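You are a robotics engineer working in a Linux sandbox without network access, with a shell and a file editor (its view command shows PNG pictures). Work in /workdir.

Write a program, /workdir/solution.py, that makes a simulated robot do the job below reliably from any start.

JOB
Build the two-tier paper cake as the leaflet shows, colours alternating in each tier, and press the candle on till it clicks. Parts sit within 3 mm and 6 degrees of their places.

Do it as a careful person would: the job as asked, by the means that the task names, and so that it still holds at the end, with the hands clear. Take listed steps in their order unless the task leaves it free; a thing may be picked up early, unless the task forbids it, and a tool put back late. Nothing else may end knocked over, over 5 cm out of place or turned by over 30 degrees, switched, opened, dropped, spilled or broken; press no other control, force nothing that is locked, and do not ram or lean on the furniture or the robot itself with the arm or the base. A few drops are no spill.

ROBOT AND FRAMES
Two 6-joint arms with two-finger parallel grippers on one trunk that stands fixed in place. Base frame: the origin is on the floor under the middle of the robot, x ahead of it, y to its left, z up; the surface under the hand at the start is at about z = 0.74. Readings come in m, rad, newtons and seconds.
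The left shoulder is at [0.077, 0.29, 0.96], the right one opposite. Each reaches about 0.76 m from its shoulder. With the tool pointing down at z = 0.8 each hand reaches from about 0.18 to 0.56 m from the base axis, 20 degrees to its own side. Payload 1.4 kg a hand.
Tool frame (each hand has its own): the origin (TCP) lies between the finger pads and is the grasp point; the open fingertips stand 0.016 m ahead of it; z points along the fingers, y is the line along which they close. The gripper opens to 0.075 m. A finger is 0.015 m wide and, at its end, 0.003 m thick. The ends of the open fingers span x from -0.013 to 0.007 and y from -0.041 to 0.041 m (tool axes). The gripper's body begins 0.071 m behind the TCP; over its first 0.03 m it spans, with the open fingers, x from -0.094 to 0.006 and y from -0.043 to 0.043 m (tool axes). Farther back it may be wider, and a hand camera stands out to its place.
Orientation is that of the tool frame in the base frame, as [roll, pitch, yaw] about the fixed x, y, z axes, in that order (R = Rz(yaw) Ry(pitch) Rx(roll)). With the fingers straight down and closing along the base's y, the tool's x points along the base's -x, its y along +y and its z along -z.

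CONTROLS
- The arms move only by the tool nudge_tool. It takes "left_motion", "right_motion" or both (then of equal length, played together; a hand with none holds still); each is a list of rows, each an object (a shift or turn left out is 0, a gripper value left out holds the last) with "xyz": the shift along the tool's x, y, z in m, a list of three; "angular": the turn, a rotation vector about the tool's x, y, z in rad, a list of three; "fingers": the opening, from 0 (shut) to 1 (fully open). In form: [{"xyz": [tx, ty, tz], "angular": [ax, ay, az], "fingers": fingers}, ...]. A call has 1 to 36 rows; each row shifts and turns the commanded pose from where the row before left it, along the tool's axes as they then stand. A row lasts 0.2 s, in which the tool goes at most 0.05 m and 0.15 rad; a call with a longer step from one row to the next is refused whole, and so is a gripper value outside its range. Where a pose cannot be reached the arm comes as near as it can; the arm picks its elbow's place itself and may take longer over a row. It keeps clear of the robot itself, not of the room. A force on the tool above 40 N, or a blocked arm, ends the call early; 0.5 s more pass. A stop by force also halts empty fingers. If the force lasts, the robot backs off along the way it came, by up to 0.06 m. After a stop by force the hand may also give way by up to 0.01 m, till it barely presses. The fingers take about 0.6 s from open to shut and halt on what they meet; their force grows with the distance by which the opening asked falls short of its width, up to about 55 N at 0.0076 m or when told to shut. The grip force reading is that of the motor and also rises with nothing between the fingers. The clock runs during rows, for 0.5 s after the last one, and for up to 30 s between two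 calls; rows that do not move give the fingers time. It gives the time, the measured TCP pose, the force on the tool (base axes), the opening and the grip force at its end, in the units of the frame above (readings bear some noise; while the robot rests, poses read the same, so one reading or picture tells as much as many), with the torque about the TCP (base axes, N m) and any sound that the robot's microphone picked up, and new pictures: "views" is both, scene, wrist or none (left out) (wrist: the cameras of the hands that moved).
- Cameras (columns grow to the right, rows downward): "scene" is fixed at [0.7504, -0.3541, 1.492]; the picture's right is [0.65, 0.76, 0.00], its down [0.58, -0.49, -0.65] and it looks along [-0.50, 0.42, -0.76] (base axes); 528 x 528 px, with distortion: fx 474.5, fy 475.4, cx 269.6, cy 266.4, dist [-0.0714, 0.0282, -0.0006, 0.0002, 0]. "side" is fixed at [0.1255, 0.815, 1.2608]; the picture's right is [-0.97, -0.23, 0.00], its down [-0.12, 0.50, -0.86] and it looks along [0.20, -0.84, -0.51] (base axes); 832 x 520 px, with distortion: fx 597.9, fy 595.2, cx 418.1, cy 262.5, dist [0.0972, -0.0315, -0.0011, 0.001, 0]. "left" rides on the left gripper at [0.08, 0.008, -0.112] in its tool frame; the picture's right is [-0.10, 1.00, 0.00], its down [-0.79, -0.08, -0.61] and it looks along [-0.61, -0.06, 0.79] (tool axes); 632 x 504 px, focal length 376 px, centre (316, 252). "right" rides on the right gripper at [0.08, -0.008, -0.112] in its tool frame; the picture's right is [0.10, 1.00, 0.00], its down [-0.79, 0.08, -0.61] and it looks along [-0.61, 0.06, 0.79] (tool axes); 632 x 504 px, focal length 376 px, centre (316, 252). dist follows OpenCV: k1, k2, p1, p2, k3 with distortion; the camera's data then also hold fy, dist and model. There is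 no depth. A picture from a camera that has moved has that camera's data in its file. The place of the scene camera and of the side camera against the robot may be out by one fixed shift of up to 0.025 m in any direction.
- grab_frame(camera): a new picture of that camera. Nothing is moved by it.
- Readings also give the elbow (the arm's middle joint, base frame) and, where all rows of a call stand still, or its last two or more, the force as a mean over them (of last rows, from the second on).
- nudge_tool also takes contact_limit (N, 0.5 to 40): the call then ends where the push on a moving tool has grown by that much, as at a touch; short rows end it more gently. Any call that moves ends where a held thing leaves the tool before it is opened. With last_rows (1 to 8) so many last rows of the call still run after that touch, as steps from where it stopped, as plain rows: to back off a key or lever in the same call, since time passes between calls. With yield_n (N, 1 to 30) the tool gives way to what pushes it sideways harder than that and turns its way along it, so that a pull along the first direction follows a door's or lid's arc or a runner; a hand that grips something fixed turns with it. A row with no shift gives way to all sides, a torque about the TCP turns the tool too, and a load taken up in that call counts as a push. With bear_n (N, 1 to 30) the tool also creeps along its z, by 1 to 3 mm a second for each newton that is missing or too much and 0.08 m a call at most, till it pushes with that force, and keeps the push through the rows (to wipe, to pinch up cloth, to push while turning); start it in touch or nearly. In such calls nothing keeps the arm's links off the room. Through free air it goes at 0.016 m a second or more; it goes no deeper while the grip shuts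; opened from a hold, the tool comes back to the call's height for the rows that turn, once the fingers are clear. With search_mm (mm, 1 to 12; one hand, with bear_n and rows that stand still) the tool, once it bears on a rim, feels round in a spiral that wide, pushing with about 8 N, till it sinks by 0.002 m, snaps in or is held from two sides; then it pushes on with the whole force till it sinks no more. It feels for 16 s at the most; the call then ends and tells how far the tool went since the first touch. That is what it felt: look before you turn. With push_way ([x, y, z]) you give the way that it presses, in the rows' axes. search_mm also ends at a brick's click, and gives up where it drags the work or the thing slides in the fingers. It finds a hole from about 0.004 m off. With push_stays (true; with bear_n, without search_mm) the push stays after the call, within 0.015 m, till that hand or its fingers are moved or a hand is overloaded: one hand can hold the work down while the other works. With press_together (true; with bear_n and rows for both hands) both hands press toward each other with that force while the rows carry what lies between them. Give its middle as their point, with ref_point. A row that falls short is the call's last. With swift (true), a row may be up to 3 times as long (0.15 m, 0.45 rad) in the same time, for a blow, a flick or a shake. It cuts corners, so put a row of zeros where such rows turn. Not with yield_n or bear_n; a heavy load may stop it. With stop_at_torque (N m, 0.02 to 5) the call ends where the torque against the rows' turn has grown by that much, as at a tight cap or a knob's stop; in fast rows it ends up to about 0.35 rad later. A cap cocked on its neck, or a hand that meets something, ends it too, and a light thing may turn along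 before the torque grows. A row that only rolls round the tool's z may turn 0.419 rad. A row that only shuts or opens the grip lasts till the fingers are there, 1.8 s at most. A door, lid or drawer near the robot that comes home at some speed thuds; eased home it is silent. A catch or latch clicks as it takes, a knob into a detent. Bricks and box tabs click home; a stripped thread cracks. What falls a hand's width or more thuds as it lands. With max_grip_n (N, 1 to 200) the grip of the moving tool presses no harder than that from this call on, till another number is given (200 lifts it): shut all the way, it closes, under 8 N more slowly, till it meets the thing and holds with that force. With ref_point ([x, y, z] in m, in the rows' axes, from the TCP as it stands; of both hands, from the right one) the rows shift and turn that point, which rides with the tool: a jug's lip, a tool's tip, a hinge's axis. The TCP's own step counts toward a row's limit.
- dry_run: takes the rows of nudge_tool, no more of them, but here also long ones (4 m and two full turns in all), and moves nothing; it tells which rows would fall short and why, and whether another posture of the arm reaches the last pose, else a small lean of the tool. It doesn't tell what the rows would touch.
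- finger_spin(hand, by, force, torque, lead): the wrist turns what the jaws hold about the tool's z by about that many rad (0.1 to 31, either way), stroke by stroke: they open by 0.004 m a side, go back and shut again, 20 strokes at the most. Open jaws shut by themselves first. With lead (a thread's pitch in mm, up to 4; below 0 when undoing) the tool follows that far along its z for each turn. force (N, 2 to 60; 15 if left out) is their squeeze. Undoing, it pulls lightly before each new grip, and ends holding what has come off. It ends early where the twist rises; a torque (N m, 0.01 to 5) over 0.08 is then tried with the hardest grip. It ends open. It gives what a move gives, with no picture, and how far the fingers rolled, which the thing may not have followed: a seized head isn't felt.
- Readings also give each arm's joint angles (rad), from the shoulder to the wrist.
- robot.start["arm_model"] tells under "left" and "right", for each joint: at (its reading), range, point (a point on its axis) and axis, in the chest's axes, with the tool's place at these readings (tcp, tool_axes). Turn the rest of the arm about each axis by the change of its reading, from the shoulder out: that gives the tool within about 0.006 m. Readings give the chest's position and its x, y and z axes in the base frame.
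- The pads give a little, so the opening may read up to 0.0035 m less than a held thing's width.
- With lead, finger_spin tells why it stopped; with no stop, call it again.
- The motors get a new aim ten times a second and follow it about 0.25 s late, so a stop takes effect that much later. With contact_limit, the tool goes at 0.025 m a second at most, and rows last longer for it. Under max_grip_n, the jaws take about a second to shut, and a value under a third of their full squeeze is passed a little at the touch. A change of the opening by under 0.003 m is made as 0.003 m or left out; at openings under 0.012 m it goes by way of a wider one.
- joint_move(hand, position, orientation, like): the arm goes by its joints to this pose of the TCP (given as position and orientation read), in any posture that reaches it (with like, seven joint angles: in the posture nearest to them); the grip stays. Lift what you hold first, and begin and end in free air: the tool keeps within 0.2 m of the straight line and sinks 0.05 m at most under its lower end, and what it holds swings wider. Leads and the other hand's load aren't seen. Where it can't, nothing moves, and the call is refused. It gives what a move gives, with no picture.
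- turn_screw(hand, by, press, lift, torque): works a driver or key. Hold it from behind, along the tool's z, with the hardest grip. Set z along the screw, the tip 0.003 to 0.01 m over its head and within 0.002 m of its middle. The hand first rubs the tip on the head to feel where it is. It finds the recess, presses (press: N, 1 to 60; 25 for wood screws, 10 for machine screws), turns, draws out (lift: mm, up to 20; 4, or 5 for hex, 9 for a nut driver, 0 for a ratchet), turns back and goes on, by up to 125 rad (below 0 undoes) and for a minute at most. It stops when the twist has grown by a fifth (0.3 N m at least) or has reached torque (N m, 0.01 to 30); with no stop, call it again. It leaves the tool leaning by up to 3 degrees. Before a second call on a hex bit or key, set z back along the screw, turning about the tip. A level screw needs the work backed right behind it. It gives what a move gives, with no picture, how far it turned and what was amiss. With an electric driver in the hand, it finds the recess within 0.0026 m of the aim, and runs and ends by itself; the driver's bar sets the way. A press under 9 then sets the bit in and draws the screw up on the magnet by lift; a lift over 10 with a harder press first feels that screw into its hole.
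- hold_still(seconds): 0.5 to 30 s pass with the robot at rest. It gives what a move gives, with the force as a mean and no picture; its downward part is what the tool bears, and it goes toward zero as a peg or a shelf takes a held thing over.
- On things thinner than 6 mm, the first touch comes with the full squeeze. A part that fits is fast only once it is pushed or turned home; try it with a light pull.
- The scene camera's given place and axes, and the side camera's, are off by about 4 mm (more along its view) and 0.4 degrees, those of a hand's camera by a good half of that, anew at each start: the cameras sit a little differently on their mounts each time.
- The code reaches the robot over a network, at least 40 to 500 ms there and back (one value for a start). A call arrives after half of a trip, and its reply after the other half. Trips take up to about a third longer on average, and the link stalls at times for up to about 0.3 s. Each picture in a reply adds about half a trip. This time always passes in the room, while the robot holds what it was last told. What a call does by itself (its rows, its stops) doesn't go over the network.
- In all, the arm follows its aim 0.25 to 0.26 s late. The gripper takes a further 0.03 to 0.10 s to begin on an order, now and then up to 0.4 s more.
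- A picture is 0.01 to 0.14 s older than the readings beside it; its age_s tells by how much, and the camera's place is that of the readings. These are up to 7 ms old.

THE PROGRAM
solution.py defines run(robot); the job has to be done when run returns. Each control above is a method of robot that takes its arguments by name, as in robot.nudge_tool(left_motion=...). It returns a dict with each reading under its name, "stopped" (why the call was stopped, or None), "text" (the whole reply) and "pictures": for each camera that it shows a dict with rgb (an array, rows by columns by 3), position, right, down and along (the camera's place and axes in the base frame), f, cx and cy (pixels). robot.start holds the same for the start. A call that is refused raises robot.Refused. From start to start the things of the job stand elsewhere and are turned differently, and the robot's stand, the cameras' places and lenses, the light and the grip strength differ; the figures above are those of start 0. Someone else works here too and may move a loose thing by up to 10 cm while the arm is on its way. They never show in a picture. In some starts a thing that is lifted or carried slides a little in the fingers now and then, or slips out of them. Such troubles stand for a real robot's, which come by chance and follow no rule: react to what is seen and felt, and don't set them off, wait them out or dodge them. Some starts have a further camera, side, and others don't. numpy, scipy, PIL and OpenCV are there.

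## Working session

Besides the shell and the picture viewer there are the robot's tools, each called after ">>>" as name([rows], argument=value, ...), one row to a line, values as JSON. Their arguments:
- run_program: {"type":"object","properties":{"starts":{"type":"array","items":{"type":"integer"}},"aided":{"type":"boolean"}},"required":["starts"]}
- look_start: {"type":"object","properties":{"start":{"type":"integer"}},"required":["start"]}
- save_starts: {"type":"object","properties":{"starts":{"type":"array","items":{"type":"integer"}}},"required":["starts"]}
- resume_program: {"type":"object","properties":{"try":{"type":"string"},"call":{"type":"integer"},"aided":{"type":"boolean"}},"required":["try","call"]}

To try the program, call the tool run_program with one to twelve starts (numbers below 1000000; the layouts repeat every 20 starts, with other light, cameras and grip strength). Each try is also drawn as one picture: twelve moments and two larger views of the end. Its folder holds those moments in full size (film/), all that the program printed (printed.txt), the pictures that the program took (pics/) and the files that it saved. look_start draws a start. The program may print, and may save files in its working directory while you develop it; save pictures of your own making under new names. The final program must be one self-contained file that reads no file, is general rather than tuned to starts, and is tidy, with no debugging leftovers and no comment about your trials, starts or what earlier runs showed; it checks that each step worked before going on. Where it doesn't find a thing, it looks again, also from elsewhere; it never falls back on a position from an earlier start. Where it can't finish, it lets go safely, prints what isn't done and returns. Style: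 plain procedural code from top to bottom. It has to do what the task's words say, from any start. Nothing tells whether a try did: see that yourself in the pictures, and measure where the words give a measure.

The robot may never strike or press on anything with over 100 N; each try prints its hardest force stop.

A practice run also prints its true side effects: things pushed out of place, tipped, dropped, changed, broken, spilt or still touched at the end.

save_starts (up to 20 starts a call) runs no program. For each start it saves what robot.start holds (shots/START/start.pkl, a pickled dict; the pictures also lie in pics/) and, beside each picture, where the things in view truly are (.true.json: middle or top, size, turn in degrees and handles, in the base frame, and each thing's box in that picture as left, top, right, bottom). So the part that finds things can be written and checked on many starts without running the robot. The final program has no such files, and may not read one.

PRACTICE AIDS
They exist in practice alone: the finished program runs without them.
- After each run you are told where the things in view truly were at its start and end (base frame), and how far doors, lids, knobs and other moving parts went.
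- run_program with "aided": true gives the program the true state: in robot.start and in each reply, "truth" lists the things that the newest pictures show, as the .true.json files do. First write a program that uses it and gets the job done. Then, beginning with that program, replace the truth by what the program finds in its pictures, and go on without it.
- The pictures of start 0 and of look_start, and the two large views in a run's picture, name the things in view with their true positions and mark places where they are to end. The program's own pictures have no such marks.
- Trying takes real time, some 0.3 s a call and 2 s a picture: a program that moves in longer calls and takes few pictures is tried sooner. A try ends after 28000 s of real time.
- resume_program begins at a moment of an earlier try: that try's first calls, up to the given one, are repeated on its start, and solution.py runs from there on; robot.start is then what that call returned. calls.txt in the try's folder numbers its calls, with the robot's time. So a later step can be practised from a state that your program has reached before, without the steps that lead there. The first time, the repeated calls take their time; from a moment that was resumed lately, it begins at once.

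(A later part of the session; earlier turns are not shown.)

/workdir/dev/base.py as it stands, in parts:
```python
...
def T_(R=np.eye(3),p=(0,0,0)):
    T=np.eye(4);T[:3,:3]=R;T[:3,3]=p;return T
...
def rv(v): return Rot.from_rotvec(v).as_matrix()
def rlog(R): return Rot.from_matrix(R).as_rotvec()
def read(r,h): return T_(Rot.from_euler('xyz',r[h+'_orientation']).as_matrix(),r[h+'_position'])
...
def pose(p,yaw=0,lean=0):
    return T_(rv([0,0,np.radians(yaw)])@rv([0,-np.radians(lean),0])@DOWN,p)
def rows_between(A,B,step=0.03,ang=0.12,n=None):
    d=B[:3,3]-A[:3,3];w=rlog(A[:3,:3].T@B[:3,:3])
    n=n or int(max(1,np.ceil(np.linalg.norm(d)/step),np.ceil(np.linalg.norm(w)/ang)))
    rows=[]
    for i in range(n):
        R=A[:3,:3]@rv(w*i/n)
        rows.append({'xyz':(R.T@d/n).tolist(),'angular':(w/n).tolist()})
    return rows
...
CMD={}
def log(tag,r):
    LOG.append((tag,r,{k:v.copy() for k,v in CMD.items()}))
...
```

```bash
cd /workdir; ls runs/003_start10 runs/003_start10/pics | head -70; head -c 3500 runs/003_start10/printed.txt; head -c 1500 runs/003_start10/calls.txt
```

```text
runs/003_start10:
calls.txt
film
film.png
log.pkl
pics
printed.txt
solution.py

runs/003_start10/pics:
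000_left.json
000_left.png
000_right.json
000_right.png
000_scene.json
000_scene.png
000_side.json
000_side.png
001_right.json
001_right.png
002_left.json
002_left.png
003_left.json
003_left.png
005_left.json
005_left.png
006_left.json
006_left.png
007_left.json
007_left.png
009_left.json
009_left.png
010_left.json
010_left.png
011_left.json
011_left.png
013_left.json
013_left.png
014_left.json
014_left.png
016_left.json
016_left.png
017_left.json
017_left.png
019_left.json
019_left.png
020_right.json
020_right.png
022_right.json
022_right.png
023_right.json
023_right.png
024_right.json
024_right.png
025_right.json
025_right.png
027_right.json
027_right.png
028_right.json
028_right.png
030_right.json
030_right.png
031_right.json
031_right.png
032_right.json
032_right.png
/workdir/runs/003_start10 True
{'gold cake drum': array([0.385, 0.097, 0.804]), 'large pink cake wedge': array([0.461, 0.264, 0.772]), 'large brown cake wedge': array([0.465, 0.344, 0.772]), 'small tier board': array([ 0.432, -0.203,  0.778]), 'small yellow cake wedge': array([ 0.331, -0.236,  0.768]), 'small white cake wedge': array([ 0.331, -0.155,  0.768])}
right t 2.5 cmd [ 0.3  -0.3   0.95] err mm [1.5 1.4 0.3] deg [-0.37  0.41 -1.52] F [1.6, -1.0, 0.0] None
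time_s: 2.5
left_position: [0.3475, 0.1875, 0.9637]
left_orientation: [3.14, 0.007, 3.131]
left_wrist_force: [0.0, 0.3, 0.8]
left_moment: [0.03, -0.01, -0.01]
left_finger_gap: 0.075
left_grasp_force: 0.0
left_joint angles: [0.33, 0.295, 0.0, 1.548, 1.292, 1.574, 0.319]
left_elbow: [0.1511, 0.269, 1.2131]
right_position: [0.3015, -0.2986, 0.9503]
right_orientation: [-3.135, -0.007, 3.115]
right_wrist_force: [1.6, -1.0, 0.0]
right_moment: [0.04, 0.03, -0.06]
right_finger_gap: 0.075
right_grasp_force: 0.0
right_joint angles: [0.005, 0.065, 0.0, 1.878, 1.206, 1.578, 0.031]
right_elbow: [0.0971, -0.3, 1.223]
right joints allow a turn about the tool's z of: [2.094, -2.094]
chest position: [-0.0, -0.0, 0.9601]
chest axes: [[1.0, 0.0, 0.0], [0.0, 1.0, 0.0], [0.0, 0.0, 1.0]]
dict_keys(['stopped', 'text', 'time_s', 'left_position', 'left_orientation', 'left_wrist_force', 'left_moment', 'left_finger_gap', 'left_grasp_force', 'left_joint angles', 'left_elbow', 'right_position', 'right_orientation', 'right_wrist_force', 'right_moment', 'right_finger_gap', 'right_grasp_force', 'right_joint angles', 'right_elbow', "right joints allow a turn about the tool's z of", 'chest position', 'chest axes', 'truth', 'pictures'])
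left t 4.1 cmd [0.385 0.097 0.95 ] err mm [1.3 1.  1.9] deg [-0.62 -1.2  -1.13] F [-4.1, 2.8, -1.8] None
left t 5.4 cmd [0.415 0.097 0.9  ] err mm [ 3.1 -6.4 17.8] deg [ -1.18 -11.39   0.63] F [-5.0, 3.1, -3.1] None
left t 7.6 cmd [0.485 0.097 0.93 ] err mm [-24.1   1.6  17.1] deg [-0.02 -2.49  0.19] F [3.0, -1.9, 2.0] None
left t 9.0 cmd [0.515 0.017 0.92 ] err mm [-23.2   0.2  29.4] deg [-0.61 -5.45 -1.33] F [-3.2, 2.4, -1.7] None
left t 10.4 cmd [ 0.535 -0.003  0.88 ] err mm [ 5.7 -7.5 44.3] deg [ -1.7  -11.7    0.02] F [-2.7, 3.4, 0.2] None
left t 12.7 cmd [0.405 0.147 0.9  ] err mm [-8.9 -0.8 14.4] deg [ 1.23 -6.29  1.07] F [2.8, -1.6, 0.5] None
left t 15.3 cmd [0.385 0.157 0.88 ] err mm [-12.1   2.1  12.2] deg [ 0.91 -4.92  2.68] F [3.2, -2.5, -0.4] None
left t 17.3 cmd [0.365 0.157 0.82 ] err mm [-8.5  2.8 14.1] deg [ 0.74 -4.89  2.5 ] F [1.4, -0.5, -0.5] None
left t 20.9 cmd [0.385 0.297 0.9  ] err mm [-16.6   1.5   3.3] deg [ 0.91 -4.89 -2.17] F [-0.2, -0.2, -1.0] None
left t 22.4 cmd [0.355 0.267 0.84 ] err mm [-8.8  4.7 16.7] deg [ 0.29 -4.93 -0.76] F [1.4, -0.8, -0.1] None
left t 25.0 cmd [0.405 0.347 0.84 ] err mm [-10.    1.4  19.7] deg [ 1.   -6.79 -2.18] F [-3.0, -1.0, -0.6] None
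left t 30.2 cmd [0.405 0.347 0.84 ] err mm [-9.4  0.  13.4] deg [-0.79 -5.04  2.86] F [1.9, 1.0, 0.0] None
left t 33.8 cmd [0.3  0.35 0.95] err mm [-11.6   2.7   5.9] deg [ 0.62 -7.12 -2.45] F [2.2, 0.8, 0.8] None
right t 35.9 cmd [ 0.432 -0.203  0.9  ] err mm [ 1.5 -5.6  3.3] deg [-0.02 -1.09  0.66] F [-3.3, -1.4, -0.6] None
right t 37.3 cmd [ 0.432 -0.203  0.84 ] err mm [-1.4 -5.7  9.7] deg [-0.21 -0.    0.32] F [0.7, -0.4, 0.4] None
right t 38.9 cmd [ 0.442 -0.203  0.84 ] err mm [-11.6  -3.8  -9.2] deg [-0.11  4.6   0.57] F [2.6, -0.3, -1.1] None
right t 40.7 cmd [ 0.332 -0.153  0.88 ]1 2.5 s nudge_tool
2 4.1 s nudge_tool
3 5.4 s nudge_tool
4 7.6 s nudge_tool
5 9.0 s nudge_tool
6 10.4 s nudge_tool
7 12.7 s nudge_tool
8 15.3 s nudge_tool
9 17.3 s nudge_tool
10 20.9 s nudge_tool
11 22.4 s nudge_tool
12 25.0 s nudge_tool
13 30.2 s nudge_tool
14 33.8 s nudge_tool
15 35.9 s nudge_tool
16 37.3 s nudge_tool
17 38.9 s nudge_tool
18 40.7 s nudge_tool
19 41.9 s nudge_tool
20 45.2 s nudge_tool
21 48.4 s nudge_tool
22 50.0 s nudge_tool
23 52.2 s nudge_tool
24 53.9 s nudge_tool
```

```bash
cd /workdir; python3 - <<'E'
import pickle,cv2,numpy as np
L=pickle.load(open('runs/003_start10/log.pkl','rb'))
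ims=[]
for i,(t,r,c) in enumerate(L[1:],1):
    ex=[l for l in r['text'].split('\n') if not l.startswith(('left','right','chest','time'))]
    h=list(r['pictures'])[0]
    print(i,h,r[h+'_joint angles'],ex)
    im=r['pictures'][h]['rgb'][:,:,::-1].copy()
    cv2.imwrite(f'tmp/e1_{i}.png',im)
    cv2.putText(im,str(i),(5,25),0,0.8,(0,255,0),2)
    ims.append(im)
for k in range(2):
    cv2.imwrite(f'tmp/m{k}.png',np.vstack([np.hstack(ims[12*k+i:12*k+i+3]) for i in range(0,12,3)]))
E
```

```text
1 right [0.005, 0.065, 0.0, 1.878, 1.206, 1.578, 0.031] []
2 left [0.503, 0.581, 0.0, 1.182, 1.356, 1.573, 0.483] []
3 left [0.463, 0.817, 0.0, 0.935, 1.435, 1.524, 0.469] []
4 left [0.524, 0.375, 0.0, 1.555, 0.709, 1.845, 0.457] []
5 left [0.663, 0.56, 0.0, 1.323, 0.656, 1.962, 0.52] []
6 left [0.616, 1.058, 0.0, 0.494, 1.108, 1.857, 0.552] []
7 left [0.41, 0.464, 0.0, 1.497, 1.089, 1.635, 0.424] []
8 left [0.511, 0.398, 0.0, 1.695, 0.983, 1.628, -0.492] []
9 left [0.581, 0.387, 0.0, 1.97, 0.719, 1.63, -0.949] []
10 left [0.017, 0.264, 0.0, 1.822, 0.97, 1.587, -0.021] []
11 left [0.093, 0.255, 0.0, 2.032, 0.77, 1.581, 0.079] []
12 left [-0.241, 0.351, 0.0, 1.894, 0.777, 1.559, 0.77] []
13 left [-0.016, 0.288, 0.0, 2.018, 0.75, 1.559, -1.536] []
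14 left [-0.194, -0.091, 0.0, 1.993, 1.115, 1.557, -0.236] []
15 right [0.218, 0.616, 0.0, 1.318, 1.189, 1.574, 0.206] []
16 right [0.22, 0.674, 0.0, 1.445, 1.025, 1.574, 0.213] []
17 right [0.258, 0.408, 0.0, 1.946, 0.44, 1.66, 0.234] []
18 right [0.435, 0.372, 0.0, 1.834, 0.939, 1.592, 0.417] []
19 right [0.436, 0.421, 0.0, 1.897, 0.833, 1.587, 0.429] []
20 right [0.59, 0.431, 0.0, 1.937, 0.798, 1.578, -0.757] []
21 right [0.49, 0.836, 0.0, 1.131, 1.15, 1.578, 0.438] []
22 right [0.56, 0.548, 0.0, 1.726, 0.569, 1.766, 0.511] []
23 right [0.808, 1.152, 0.0, 0.354, 1.45, 1.635, 0.227] []
24 right [0.838, 0.583, 0.0, 1.48, 0.627, 1.705, 0.216] []
```

View /workdir/tmp/m0.png

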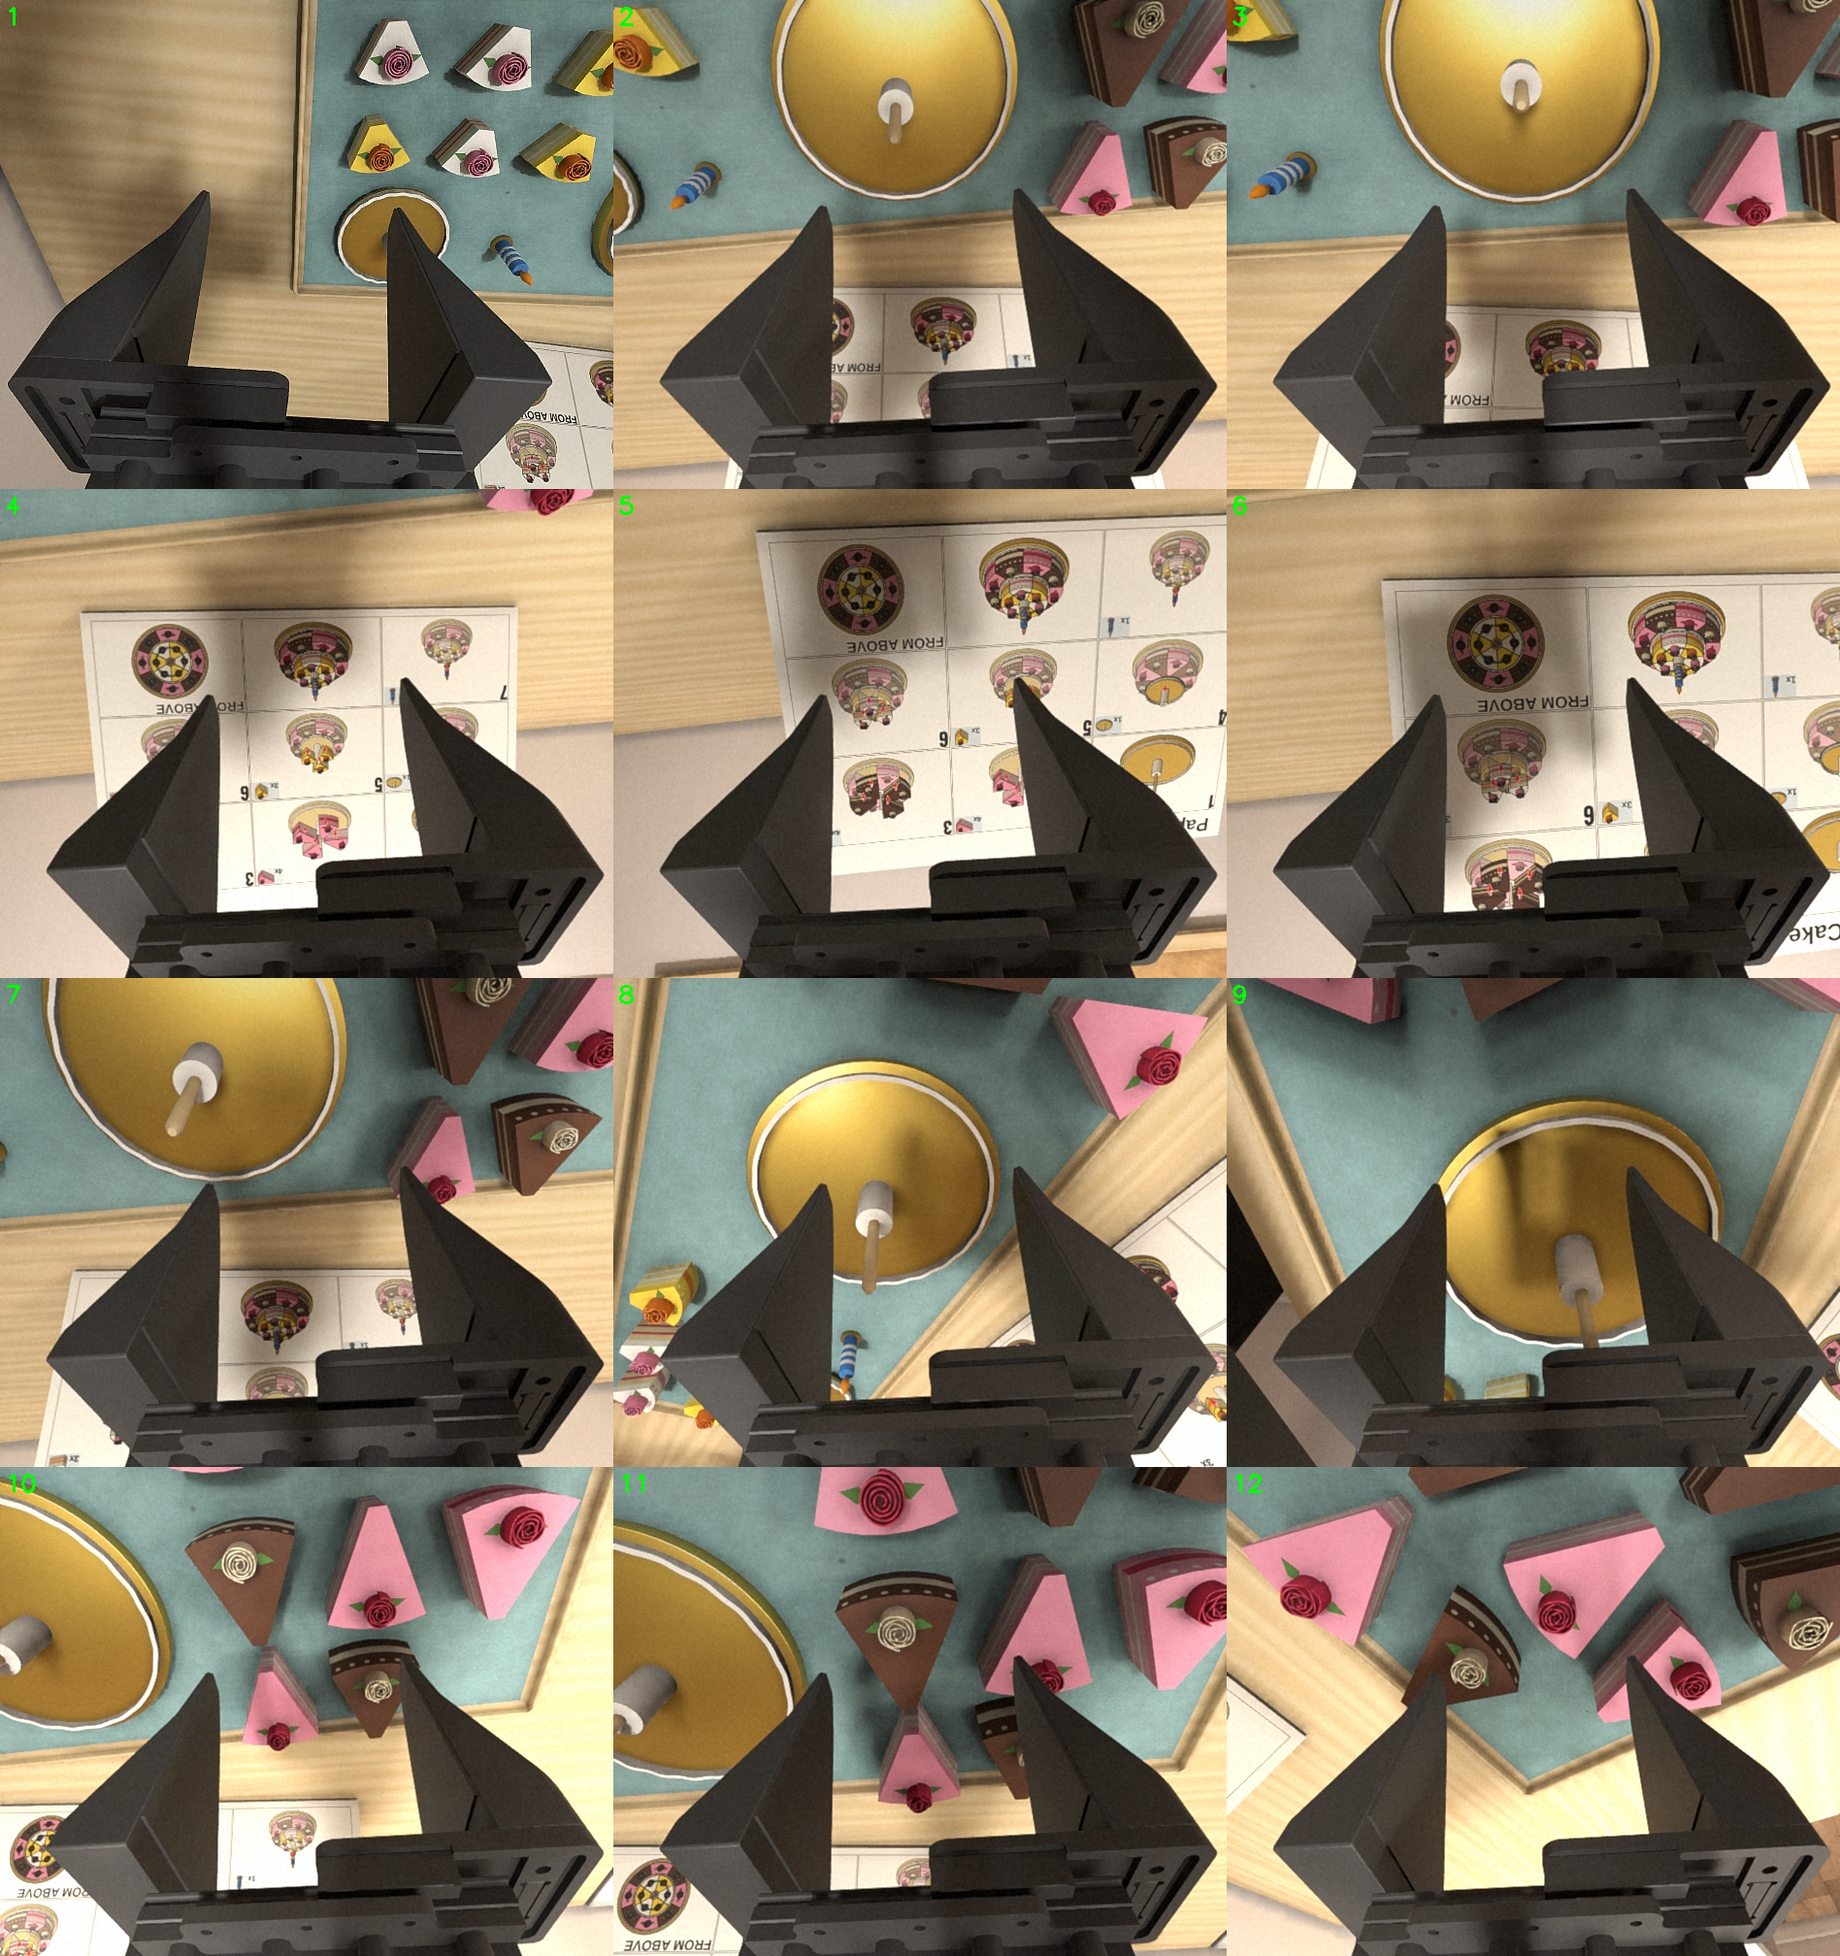

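View /workdir/tmp/m1.png

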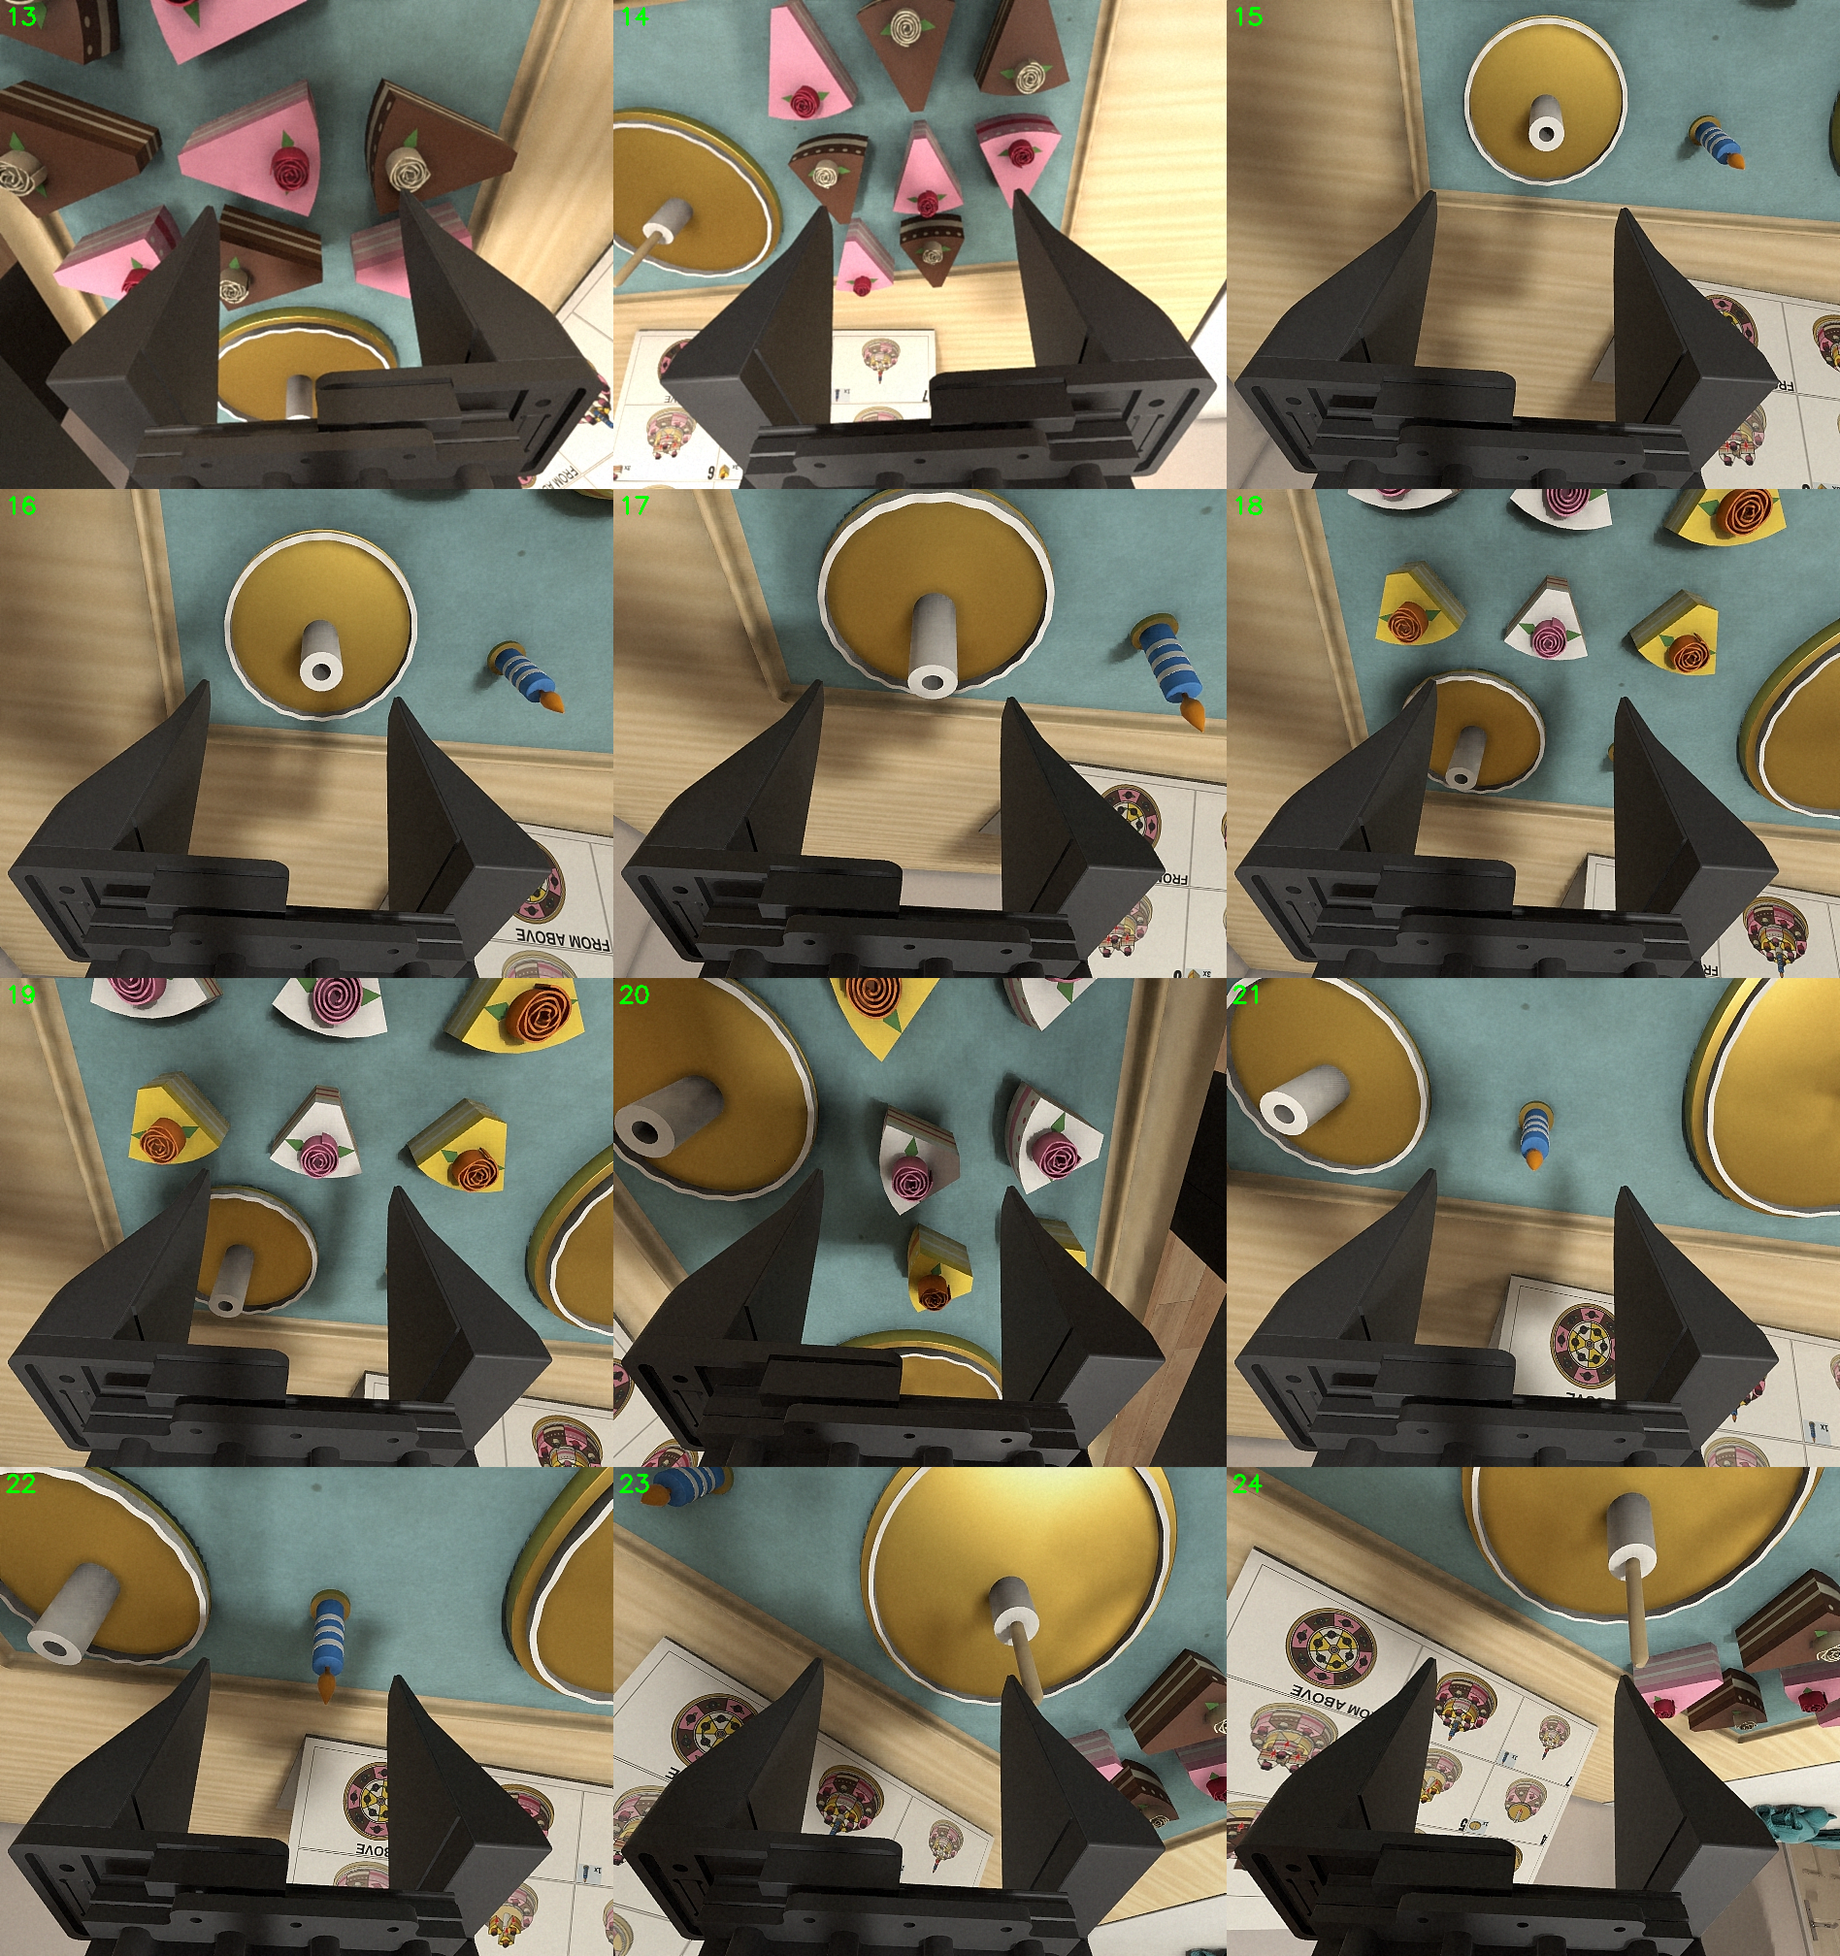

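```bash
cd /workdir; python3 - <<'E'
import cv2,numpy as np
a=cv2.imread('tmp/e1_6.png')[90:240,200:540][::-1,::-1]
b=cv2.imread('tmp/e1_5.png')[30:380,150:632][::-1,::-1]
a=cv2.resize(a,None,fx=4,fy=4,interpolation=cv2.INTER_CUBIC)
b=cv2.resize(b,(a.shape[1],int(b.shape[0]*a.shape[1]/b.shape[1])),interpolation=cv2.INTER_CUBIC)
cv2.imwrite('tmp/crop.png',np.vstack([a,b]))
E
```

```text
(no output)
```

View /workdir/tmp/crop.png

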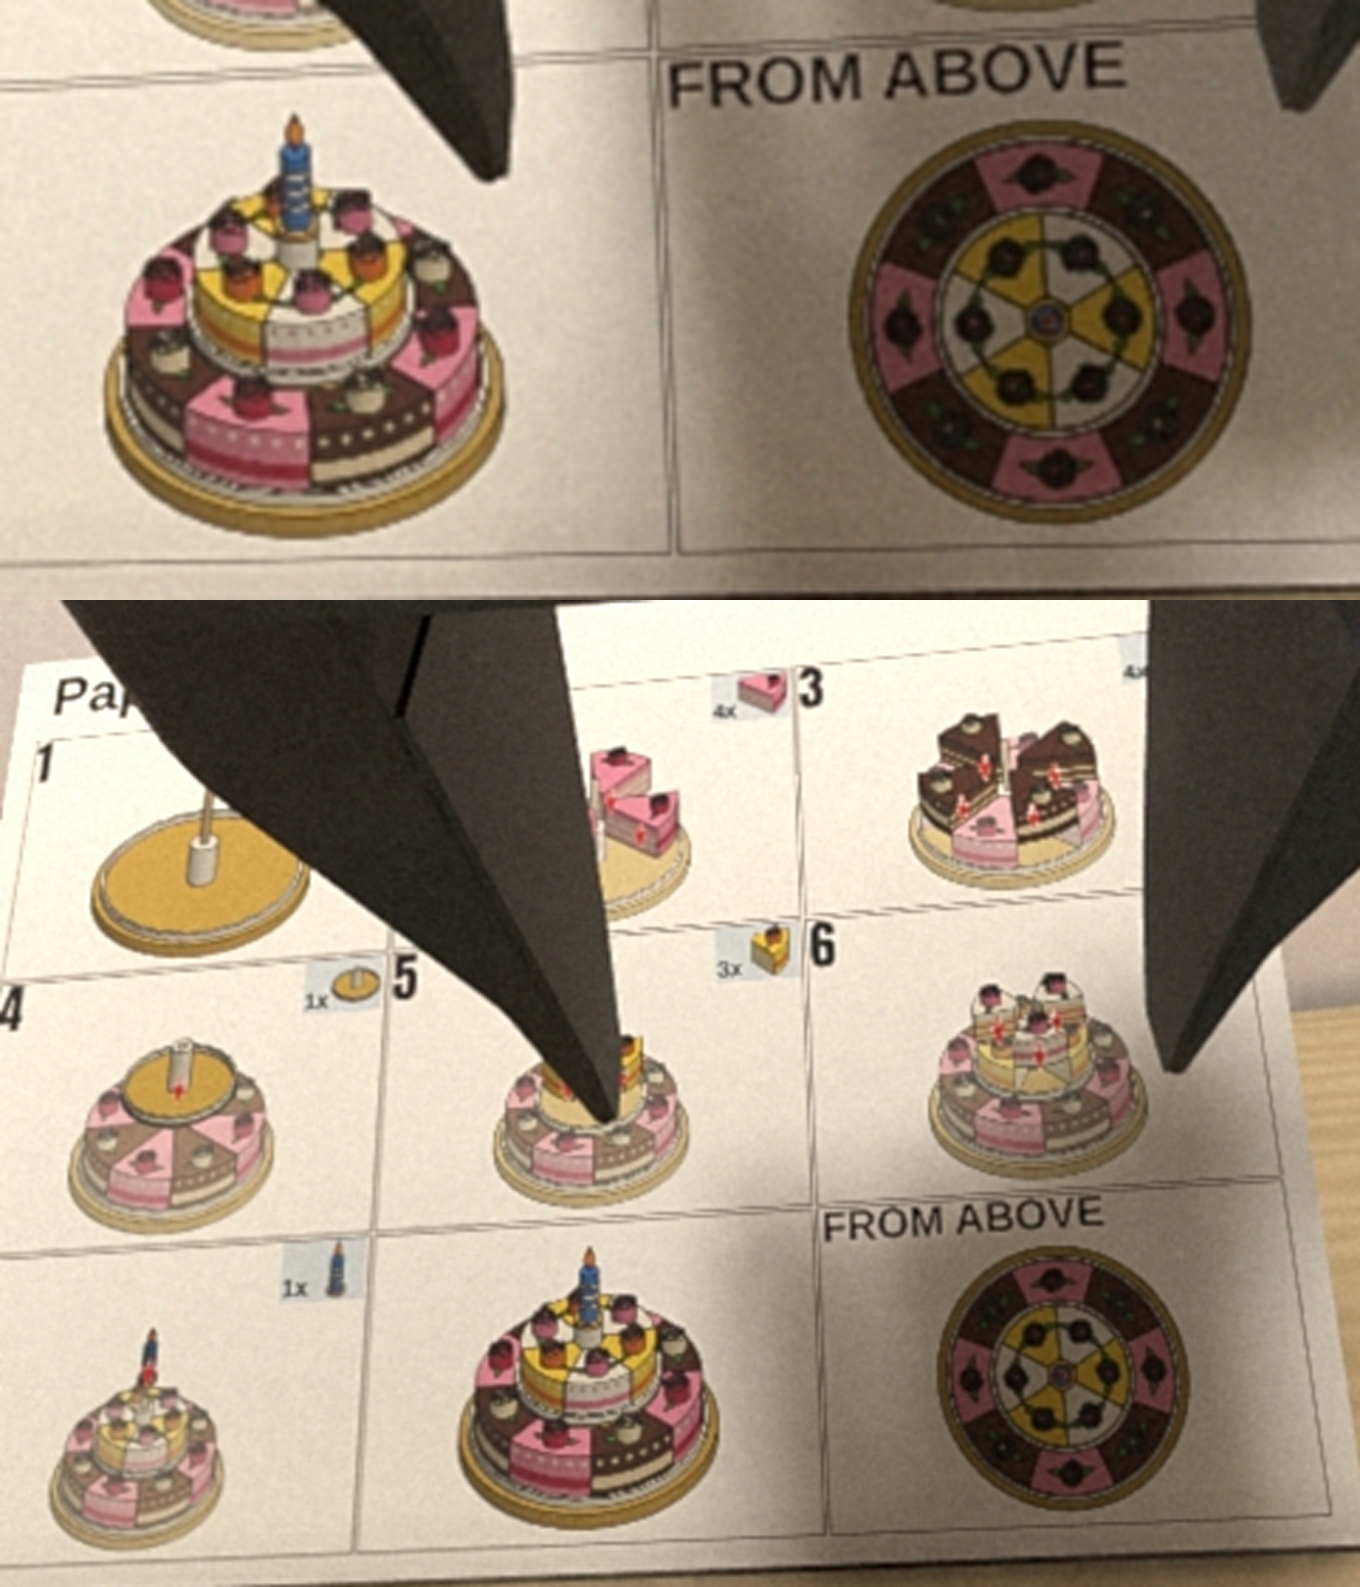

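```bash
cd /workdir; cat >> dev/base.py <<'E'
J=[0,1,3,4,5,6]
class Arm:
    def __init__(s,start,h):
        m=start['arm_model'][h]
        s.at=np.array(m['at'])[J];s.rng=np.array(m['range'])[J]
        s.pt=np.array(m['point'])[J]+[0,0,0.96];ax=np.array(m['axis'])[J];s.ax=ax/np.linalg.norm(ax,axis=1)[:,None]
        s.M=T_(Rot.from_matrix(np.array(m['tool_axes']).T).as_matrix(),np.array(m['tcp'])+[0,0,0.96])
    def fk(s,q,jac=False):
        T=np.eye(4);A=[];P=[]
        for i in range(6):
            A.append(T[:3,:3]@s.ax[i]);P.append(T[:3,:3]@s.pt[i]+T[:3,3])
            R=rv(s.ax[i]*(q[i]-s.at[i]));T=T@T_(R,s.pt[i]-R@s.pt[i])
        T=T@s.M
        if not jac: return T
        A=np.array(A);P=np.array(P)
        return T,np.vstack([np.cross(A,T[:3,3]-P).T,A.T])
    def ik(s,G,q):
        q=np.array(q,float)
        for _ in range(40):
            T,Jm=s.fk(q,True)
            e=np.r_[G[:3,3]-T[:3,3],rlog(G[:3,:3]@T[:3,:3].T)]
            if np.abs(e).max()<1e-7: break
            d=np.linalg.solve(Jm.T@Jm+1e-6*np.eye(6),Jm.T@e);q+=d*min(1,0.3/np.abs(d).max())
        return q
def joints(r,h): return np.array(r[h+'_joint angles'])[J]
E
python3 - <<'E'
import sys;sys.path.insert(0,'dev')
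from base import *
L=pickle.load(open('runs/003_start10/log.pkl','rb'))
A={h:Arm(L[0][1],h) for h in('left','right')}
for i,(t,r,c) in enumerate(L[1:],1):
    h=list(r['pictures'])[0];a=A[h]
    q=joints(r,h);F=a.fk(q);M=read(r,h)
    qm=a.ik(M,q)
    print(i,h,'fk-read',((F[:3,3]-M[:3,3])*1e3).round(1),np.degrees(rlog(F[:3,:3]@M[:3,:3].T)).round(2),'q-qcmd',((q-a.ik(c[h],q))*1e3).round(0), 'qm-q',((qm-q)*1e3).round(1))
for s in range(0,20,5):
    d=pickle.load(open(f'shots/{s}/start.pkl','rb'))
    for h in('left','right'):
        a=Arm(d,h);T=a.fk(np.array([0,0,np.pi/2,np.pi/2,np.pi/2,0]));print(s,h,T[:3].ravel())
E
```

```text
1 right fk-read [-0.  0.  0.] [-0.05  0.01  0.04] q-qcmd [  5.  12. -13.   8.   7.  31.] qm-q [-0.7  0.  -0.  -0.2 -0.8 -0.1]
2 left fk-read [-0.2 -0.4 -0.3] [ 0.12 -0.01 -0.01] q-qcmd [  0. -20.  22. -24.   2. -20.] qm-q [-1.8 -1.1  0.7 -0.5 -1.9 -1.5]
3 left fk-read [ 0.1 -0.4  0.6] [ 0.02 -0.08 -0.07] q-qcmd [  31. -265.  355. -283.   62.   50.] qm-q [-1.  -0.5  3.6 -2.  -1.   0.1]
4 left fk-read [ 0.   0.1 -0.2] [0.05 0.01 0.04] q-qcmd [  33. -126.  127.  -33.   36.   24.] qm-q [-0.1 -0.5  0.1 -0.3 -1.  -0.4]
5 left fk-read [ 0.   0.4 -0. ] [0.03 0.06 0.03] q-qcmd [  42. -179.  214. -120.   51.  -10.] qm-q [ 0.7 -0.2  0.7 -1.7  0.3  0. ]
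6 left fk-read [ 0.3  0.4 -0.3] [-0.03 -0.03  0.05] q-qcmd [  33.  -80.    0. -106.   97.   -3.] qm-q [ 0.9  1.9 -5.1  3.8  0.1 -0.1]
7 left fk-read [-0.  -0.4  0.2] [ 0.01  0.01 -0.1 ] q-qcmd [  35. -134.  133.  -91.   64.   49.] qm-q [-1.  -0.5  1.5 -1.2 -0.   0.7]
8 left fk-read [-0.2  0.3  0.1] [ 0.    0.01 -0.04] q-qcmd [  30. -113.  114.  -67.   57.   74.] qm-q [ 0.3  1.1 -1.1 -0.1  0.2  1.1]
9 left fk-read [ 0.4 -0.2  0.3] [-0.06 -0.13 -0.06] q-qcmd [  31. -100.   90.  -56.   59.   72.] qm-q [-0.2  1.4 -0.5  1.6 -0.3  0.8]
10 left fk-read [-0.  -0.1 -0.1] [ 0.02 -0.02  0.04] q-qcmd [   9. -143.  169. -112.   16.  -29.] qm-q [-0.6  0.3 -0.7  0.7 -0.5 -1.2]
11 left fk-read [-0.2 -0.2  0. ] [-0.12  0.05 -0.01] q-qcmd [  -4. -137.  100.  -48.   10.  -18.] qm-q [ 0.5  0.1 -0.2 -0.5  2.2  0.5]
12 left fk-read [-0.1  0.3  0.2] [ 0.1  -0.01  0.08] q-qcmd [ -13. -162.  146. -104.  -12.  -49.] qm-q [ 0.2  1.  -0.5  0.1 -1.8 -1. ]
13 left fk-read [-0.3  0.4 -0.2] [0.07 0.14 0.03] q-qcmd [  -7. -118.  108.  -75.  -12.   44.] qm-q [ 0.6 -1.4  1.2 -2.3 -1.2  0.2]
14 left fk-read [0.3 0.4 0.2] [ 0.13 -0.03  0.01] q-qcmd [ -20. -160.  120.  -84.  -14.  -62.] qm-q [-0.3 -0.4  1.2  0.1 -2.1 -0.1]
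15 right fk-read [-0.1  0.1  0.2] [0.06 0.01 0.03] q-qcmd [-11. -21.  16. -14.   3. -23.] qm-q [ 0.2  0.7 -0.3 -0.2  1.1  0.6]
16 right fk-read [-0.1  0.6 -0.1] [-0.    0.09  0.09] q-qcmd [ -9. -20.  -6.  29.   3. -16.] qm-q [-1.5 -1.8  2.4 -2.3  0.3  0. ]
17 right fk-read [ 0.6 -0.   0.6] [-0.05 -0.14 -0.12] q-qcmd [-11.  30. -22.  67. -23. -11.] qm-q [-0.3  0.8  1.   0.2 -2.2 -1.7]
18 right fk-read [-0.   0.2  0.1] [ 0.05 -0.03 -0.08] q-qcmd [ -0.  17.  25. -38.  21. -18.] qm-q [-0.1  0.8 -0.4  0.4  0.6 -1.5]
19 right fk-read [ 0.1 -0.2 -0.2] [-0.06 -0.01  0.03] q-qcmd [  1. -16. -14.  39.  16.  -6.] qm-q [ 0.1 -0.8  0.   0.5 -1.   0.7]
20 right fk-read [-0.1 -0.1 -0. ] [-0.02  0.06 -0.02] q-qcmd [ -7.  27. -24.  21.   7.  42.] qm-q [ 0.2 -0.8  0.8 -1.1  0.2 -0.1]
21 right fk-read [0.2 0.2 0. ] [ 0.02 -0.02  0.08] q-qcmd [  9. -26.  16. -15.   7. -43.] qm-q [-0.2 -0.9  1.8 -0.4  0.2  1.1]
22 right fk-read [-0.1  0.2 -0.2] [0.03 0.02 0.04] q-qcmd [ -6.  28. -21.  69. -33. -11.] qm-q [-0.3 -0.5 -0.3  0.8  0.8  0.1]
23 right fk-read [-0.1  0.7  0.1] [ 0.06 -0.05  0.03] q-qcmd [ -68.  -22.    0. -161.   64.  134.] qm-q [-1.  -3.6  7.4 -2.6 -0.  -0.4]
24 right fk-read [-0.   0.2  0.2] [ 0.03  0.01 -0.04] q-qcmd [ -53. -165.  388. -241.   90.  120.] qm-q [-0.1  0.   0.9 -0.8  0.2 -0.9]
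0 left [-1.      0.0001  0.0001  0.281   0.0001  1.      0.      0.3    -0.0001  0.     -1.      1.0437]
0 right [-1.     -0.0001 -0.      0.281  -0.0001  1.      0.     -0.3     0.      0.     -1.      1.0437]
5 left [-1.      0.      0.0001  0.281   0.      1.     -0.      0.3    -0.0001 -0.     -1.      1.0437]
5 right [-1.     -0.0001  0.      0.281  -0.0001  1.      0.0001 -0.3    -0.      0.0001 -1.      1.0438]
10 left [-1.     -0.0001  0.      0.281  -0.0001  1.      0.      0.3    -0.      0.     -1.      1.0437]
10 right [-1.     -0.0001  0.0001  0.281  -0.0001  1.      0.     -0.2999 -0.0001  0.     -1.      1.0437]
15 left [-1.     -0.     -0.0002  0.281  -0.      1.      0.      0.3     0.0002  0.     -1.      1.0437]
15 right [-1.     -0.0002  0.0001  0.281  -0.0002  1.     -0.     -0.3    -0.0001 -0.     -1.      1.0438]
```

```bash
cd /workdir; cat > dev/e2.py <<'E'
def run(robot):
    s=robot.start
    H=('left','right')
    A={h:Arm(s,h) for h in H}
    Q={}
    for h,y in zip(H,(0.25,-0.25)):
        G=pose([0.40,y,0.90])
        r=robot.joint_move(hand=h,position=G[:3,3].tolist(),orientation=Rot.from_matrix(G[:3,:3]).as_euler('xyz').tolist())
        CMD[h]=G;Q[h]=A[h].ik(G,joints(r,h))
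        print(r['text'])
    out=[]
    def step(dq,n=1,still=0,tag=''):
        m={}
        for h in H:
            Q[h]=Q[h]+dq;G=A[h].fk(Q[h]);m[h+'_motion']=rows_between(CMD[h],G,n=n)+[{'xyz':[0,0,0]}]*still;CMD[h]=G
        r=robot.nudge_tool(**m)
        rec(r,tag)
    def rec(r,tag):
        out.append((tag,r['time_s'],{h:(Q[h].copy(),A[h].ik(read(r,h),Q[h]),r[h+'_wrist_force'],r[h+'_moment']) for h in H}))
    step(np.zeros(6),tag='zero')
    for i,d in enumerate([0.008,0.012,0.012,0.025,0.02,0.025]):
        for sg in [1]*6+[-1]*12+[1]*6:
            step(np.eye(6)[i]*d*sg,tag=f'j{i}')
        rec(robot.hold_still(seconds=2),'hold')
    pickle.dump(out,open('id.pkl','wb'))
E
cat dev/base.py dev/e2.py > solution.py
```

```text
(no output)
```

>>> run_program(starts=[10])

```text
start 10: the program ran to its end; ended at 156 s after 153 calls; force stops 0; side effects: none; picture: runs/004_start10/film.png
truly, at the start (base frame, m): gold cake drum middle [0.385, 0.097, 0.804], turned -90.0 degrees; large pink cake wedge middle [0.265, 0.265, 0.772], turned 0.0 degrees; large brown cake wedge middle [0.269, 0.345, 0.772], turned 180.0 degrees; large pink cake wedge middle [0.364, 0.345, 0.772], turned 0.0 degrees; large brown cake wedge middle [0.266, 0.425, 0.772], turned 0.0 degrees; large pink cake wedge middle [0.367, 0.425, 0.772], turned 180.0 degrees; large brown cake wedge middle [0.367, 0.265, 0.772], turned 180.0 degrees; large pink cake wedge middle [0.461, 0.264, 0.772], turned 0.0 degrees; large brown cake wedge middle [0.465, 0.344, 0.772], turned 180.0 degrees; small tier board middle [0.432, -0.203, 0.778], turned -90.0 degrees; small yellow cake wedge middle [0.261, -0.075, 0.768], turned 9.0 degrees; small white cake wedge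 middle [0.261, -0.155, 0.768], turned -7.0 degrees; small yellow cake wedge middle [0.331, -0.075, 0.768], turned -11.0 degrees; small white cake wedge middle [0.261, -0.235, 0.768], turned 6.0 degrees; small yellow cake wedge middle [0.331, -0.236, 0.768], turned 12.0 degrees; small white cake wedge middle [0.331, -0.155, 0.768], turned -4.0 degrees
truly, at the end (base frame, m): gold cake drum middle [0.385, 0.097, 0.804], turned -90.0 degrees; large pink cake wedge middle [0.265, 0.265, 0.772], turned 0.0 degrees; large brown cake wedge middle [0.269, 0.345, 0.772], turned 180.0 degrees; large pink cake wedge middle [0.364, 0.345, 0.772], turned 0.0 degrees; large brown cake wedge middle [0.266, 0.425, 0.772], turned 0.0 degrees; large pink cake wedge middle [0.367, 0.425, 0.772], turned 180.0 degrees; large brown cake wedge middle [0.367, 0.265, 0.772], turned 180.0 degrees; large pink cake wedge middle [0.461, 0.264, 0.772], turned 0.0 degrees; large brown cake wedge middle [0.465, 0.344, 0.772], turned 180.0 degrees; small tier board middle [0.432, -0.203, 0.778], turned -90.0 degrees; small yellow cake wedge middle [0.261, -0.075, 0.768], turned 9.0 degrees; small white cake wedge middle [0.261, -0.155, 0.768], turned -7.0 degrees; small yellow cake wedge middle [0.331, -0.075, 0.768], turned -11.0 degrees; small white cake wedge middle [0.261, -0.235, 0.768], turned 6.0 degrees; small yellow cake wedge middle [0.331, -0.236, 0.768], turned 12.0 degrees; small white cake wedge middle [0.331, -0.155, 0.768], turned -4.0 degrees
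time_s: 1.0
left_position: [0.3891, 0.2507, 0.9015]
left_orientation: [3.131, -0.035, -3.105]
left_wrist_force: [-1.4, 1.9, -2.4]
left_moment: [-0.07, 0.14, 0.07]
left_finger_gap: 0.075
left_grasp_force: 0.0
left_joint angles: [0.129, 0.466, 0.0, 1.567, 1.143, 1.576, 0.168]
left_elbow: [0.1979, 0.2818, 1.1958]
right_position: [0.2664, -0.0515, 0.964]
right_orientation: [3.14, 0.004, -3.124]
right_wrist_force: [-0.1, 0.0, -0.2]
right_moment: [0.0, 0.01, 0.01]
right_finger_gap: 0.075
right_grasp_force: 0.0
right_joint angles: [0.784, 0.309, 0.0, 1.531, 1.299, 1.571, 0.766]
right_elbow: [0.1311, -0.2292, 1.2108]
chest position: [0.0001, 0.0001, 0.9601]
chest axes: [[1.0, 0.0, -0.0001], [0.0, 1.0, -0.0001], [0.0001, 0.0001, 1.0]]
time_s: 2.4
left_position: [0.394, 0.2522, 0.9004]
left_orientation: [3.135, -0.014, -3.129]
left_wrist_force: [-2.5, 0.9, -0.8]
left_moment: [0.06, -0.02, 0.01]
left_finger_gap: 0.075
left_grasp_force: 0.1
left_joint angles: [0.126, 0.468, 0.0, 1.567, 1.124, 1.576, 0.138]
left_elbow: [0.1979, 0.2818, 1.1958]
right_position: [0.3977, -0.2498, 0.9054]
right_orientation: [-3.14, 0.002, 3.081]
right_wrist_force: [-1.4, -1.4, 0.4]
right_moment: [0.02, 0.07, -0.05]
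right_finger_gap: 0.075
right_grasp_force: 0.1
right_joint angles: [0.126, 0.459, 0.0, 1.555, 1.126, 1.573, 0.185]
right_elbow: [0.1961, -0.2831, 1.1969]
chest position: [-0.0, -0.0001, 0.9601]
chest axes: [[1.0, -0.0001, 0.0], [0.0001, 1.0, 0.0], [0.0, 0.0, 1.0]]
```

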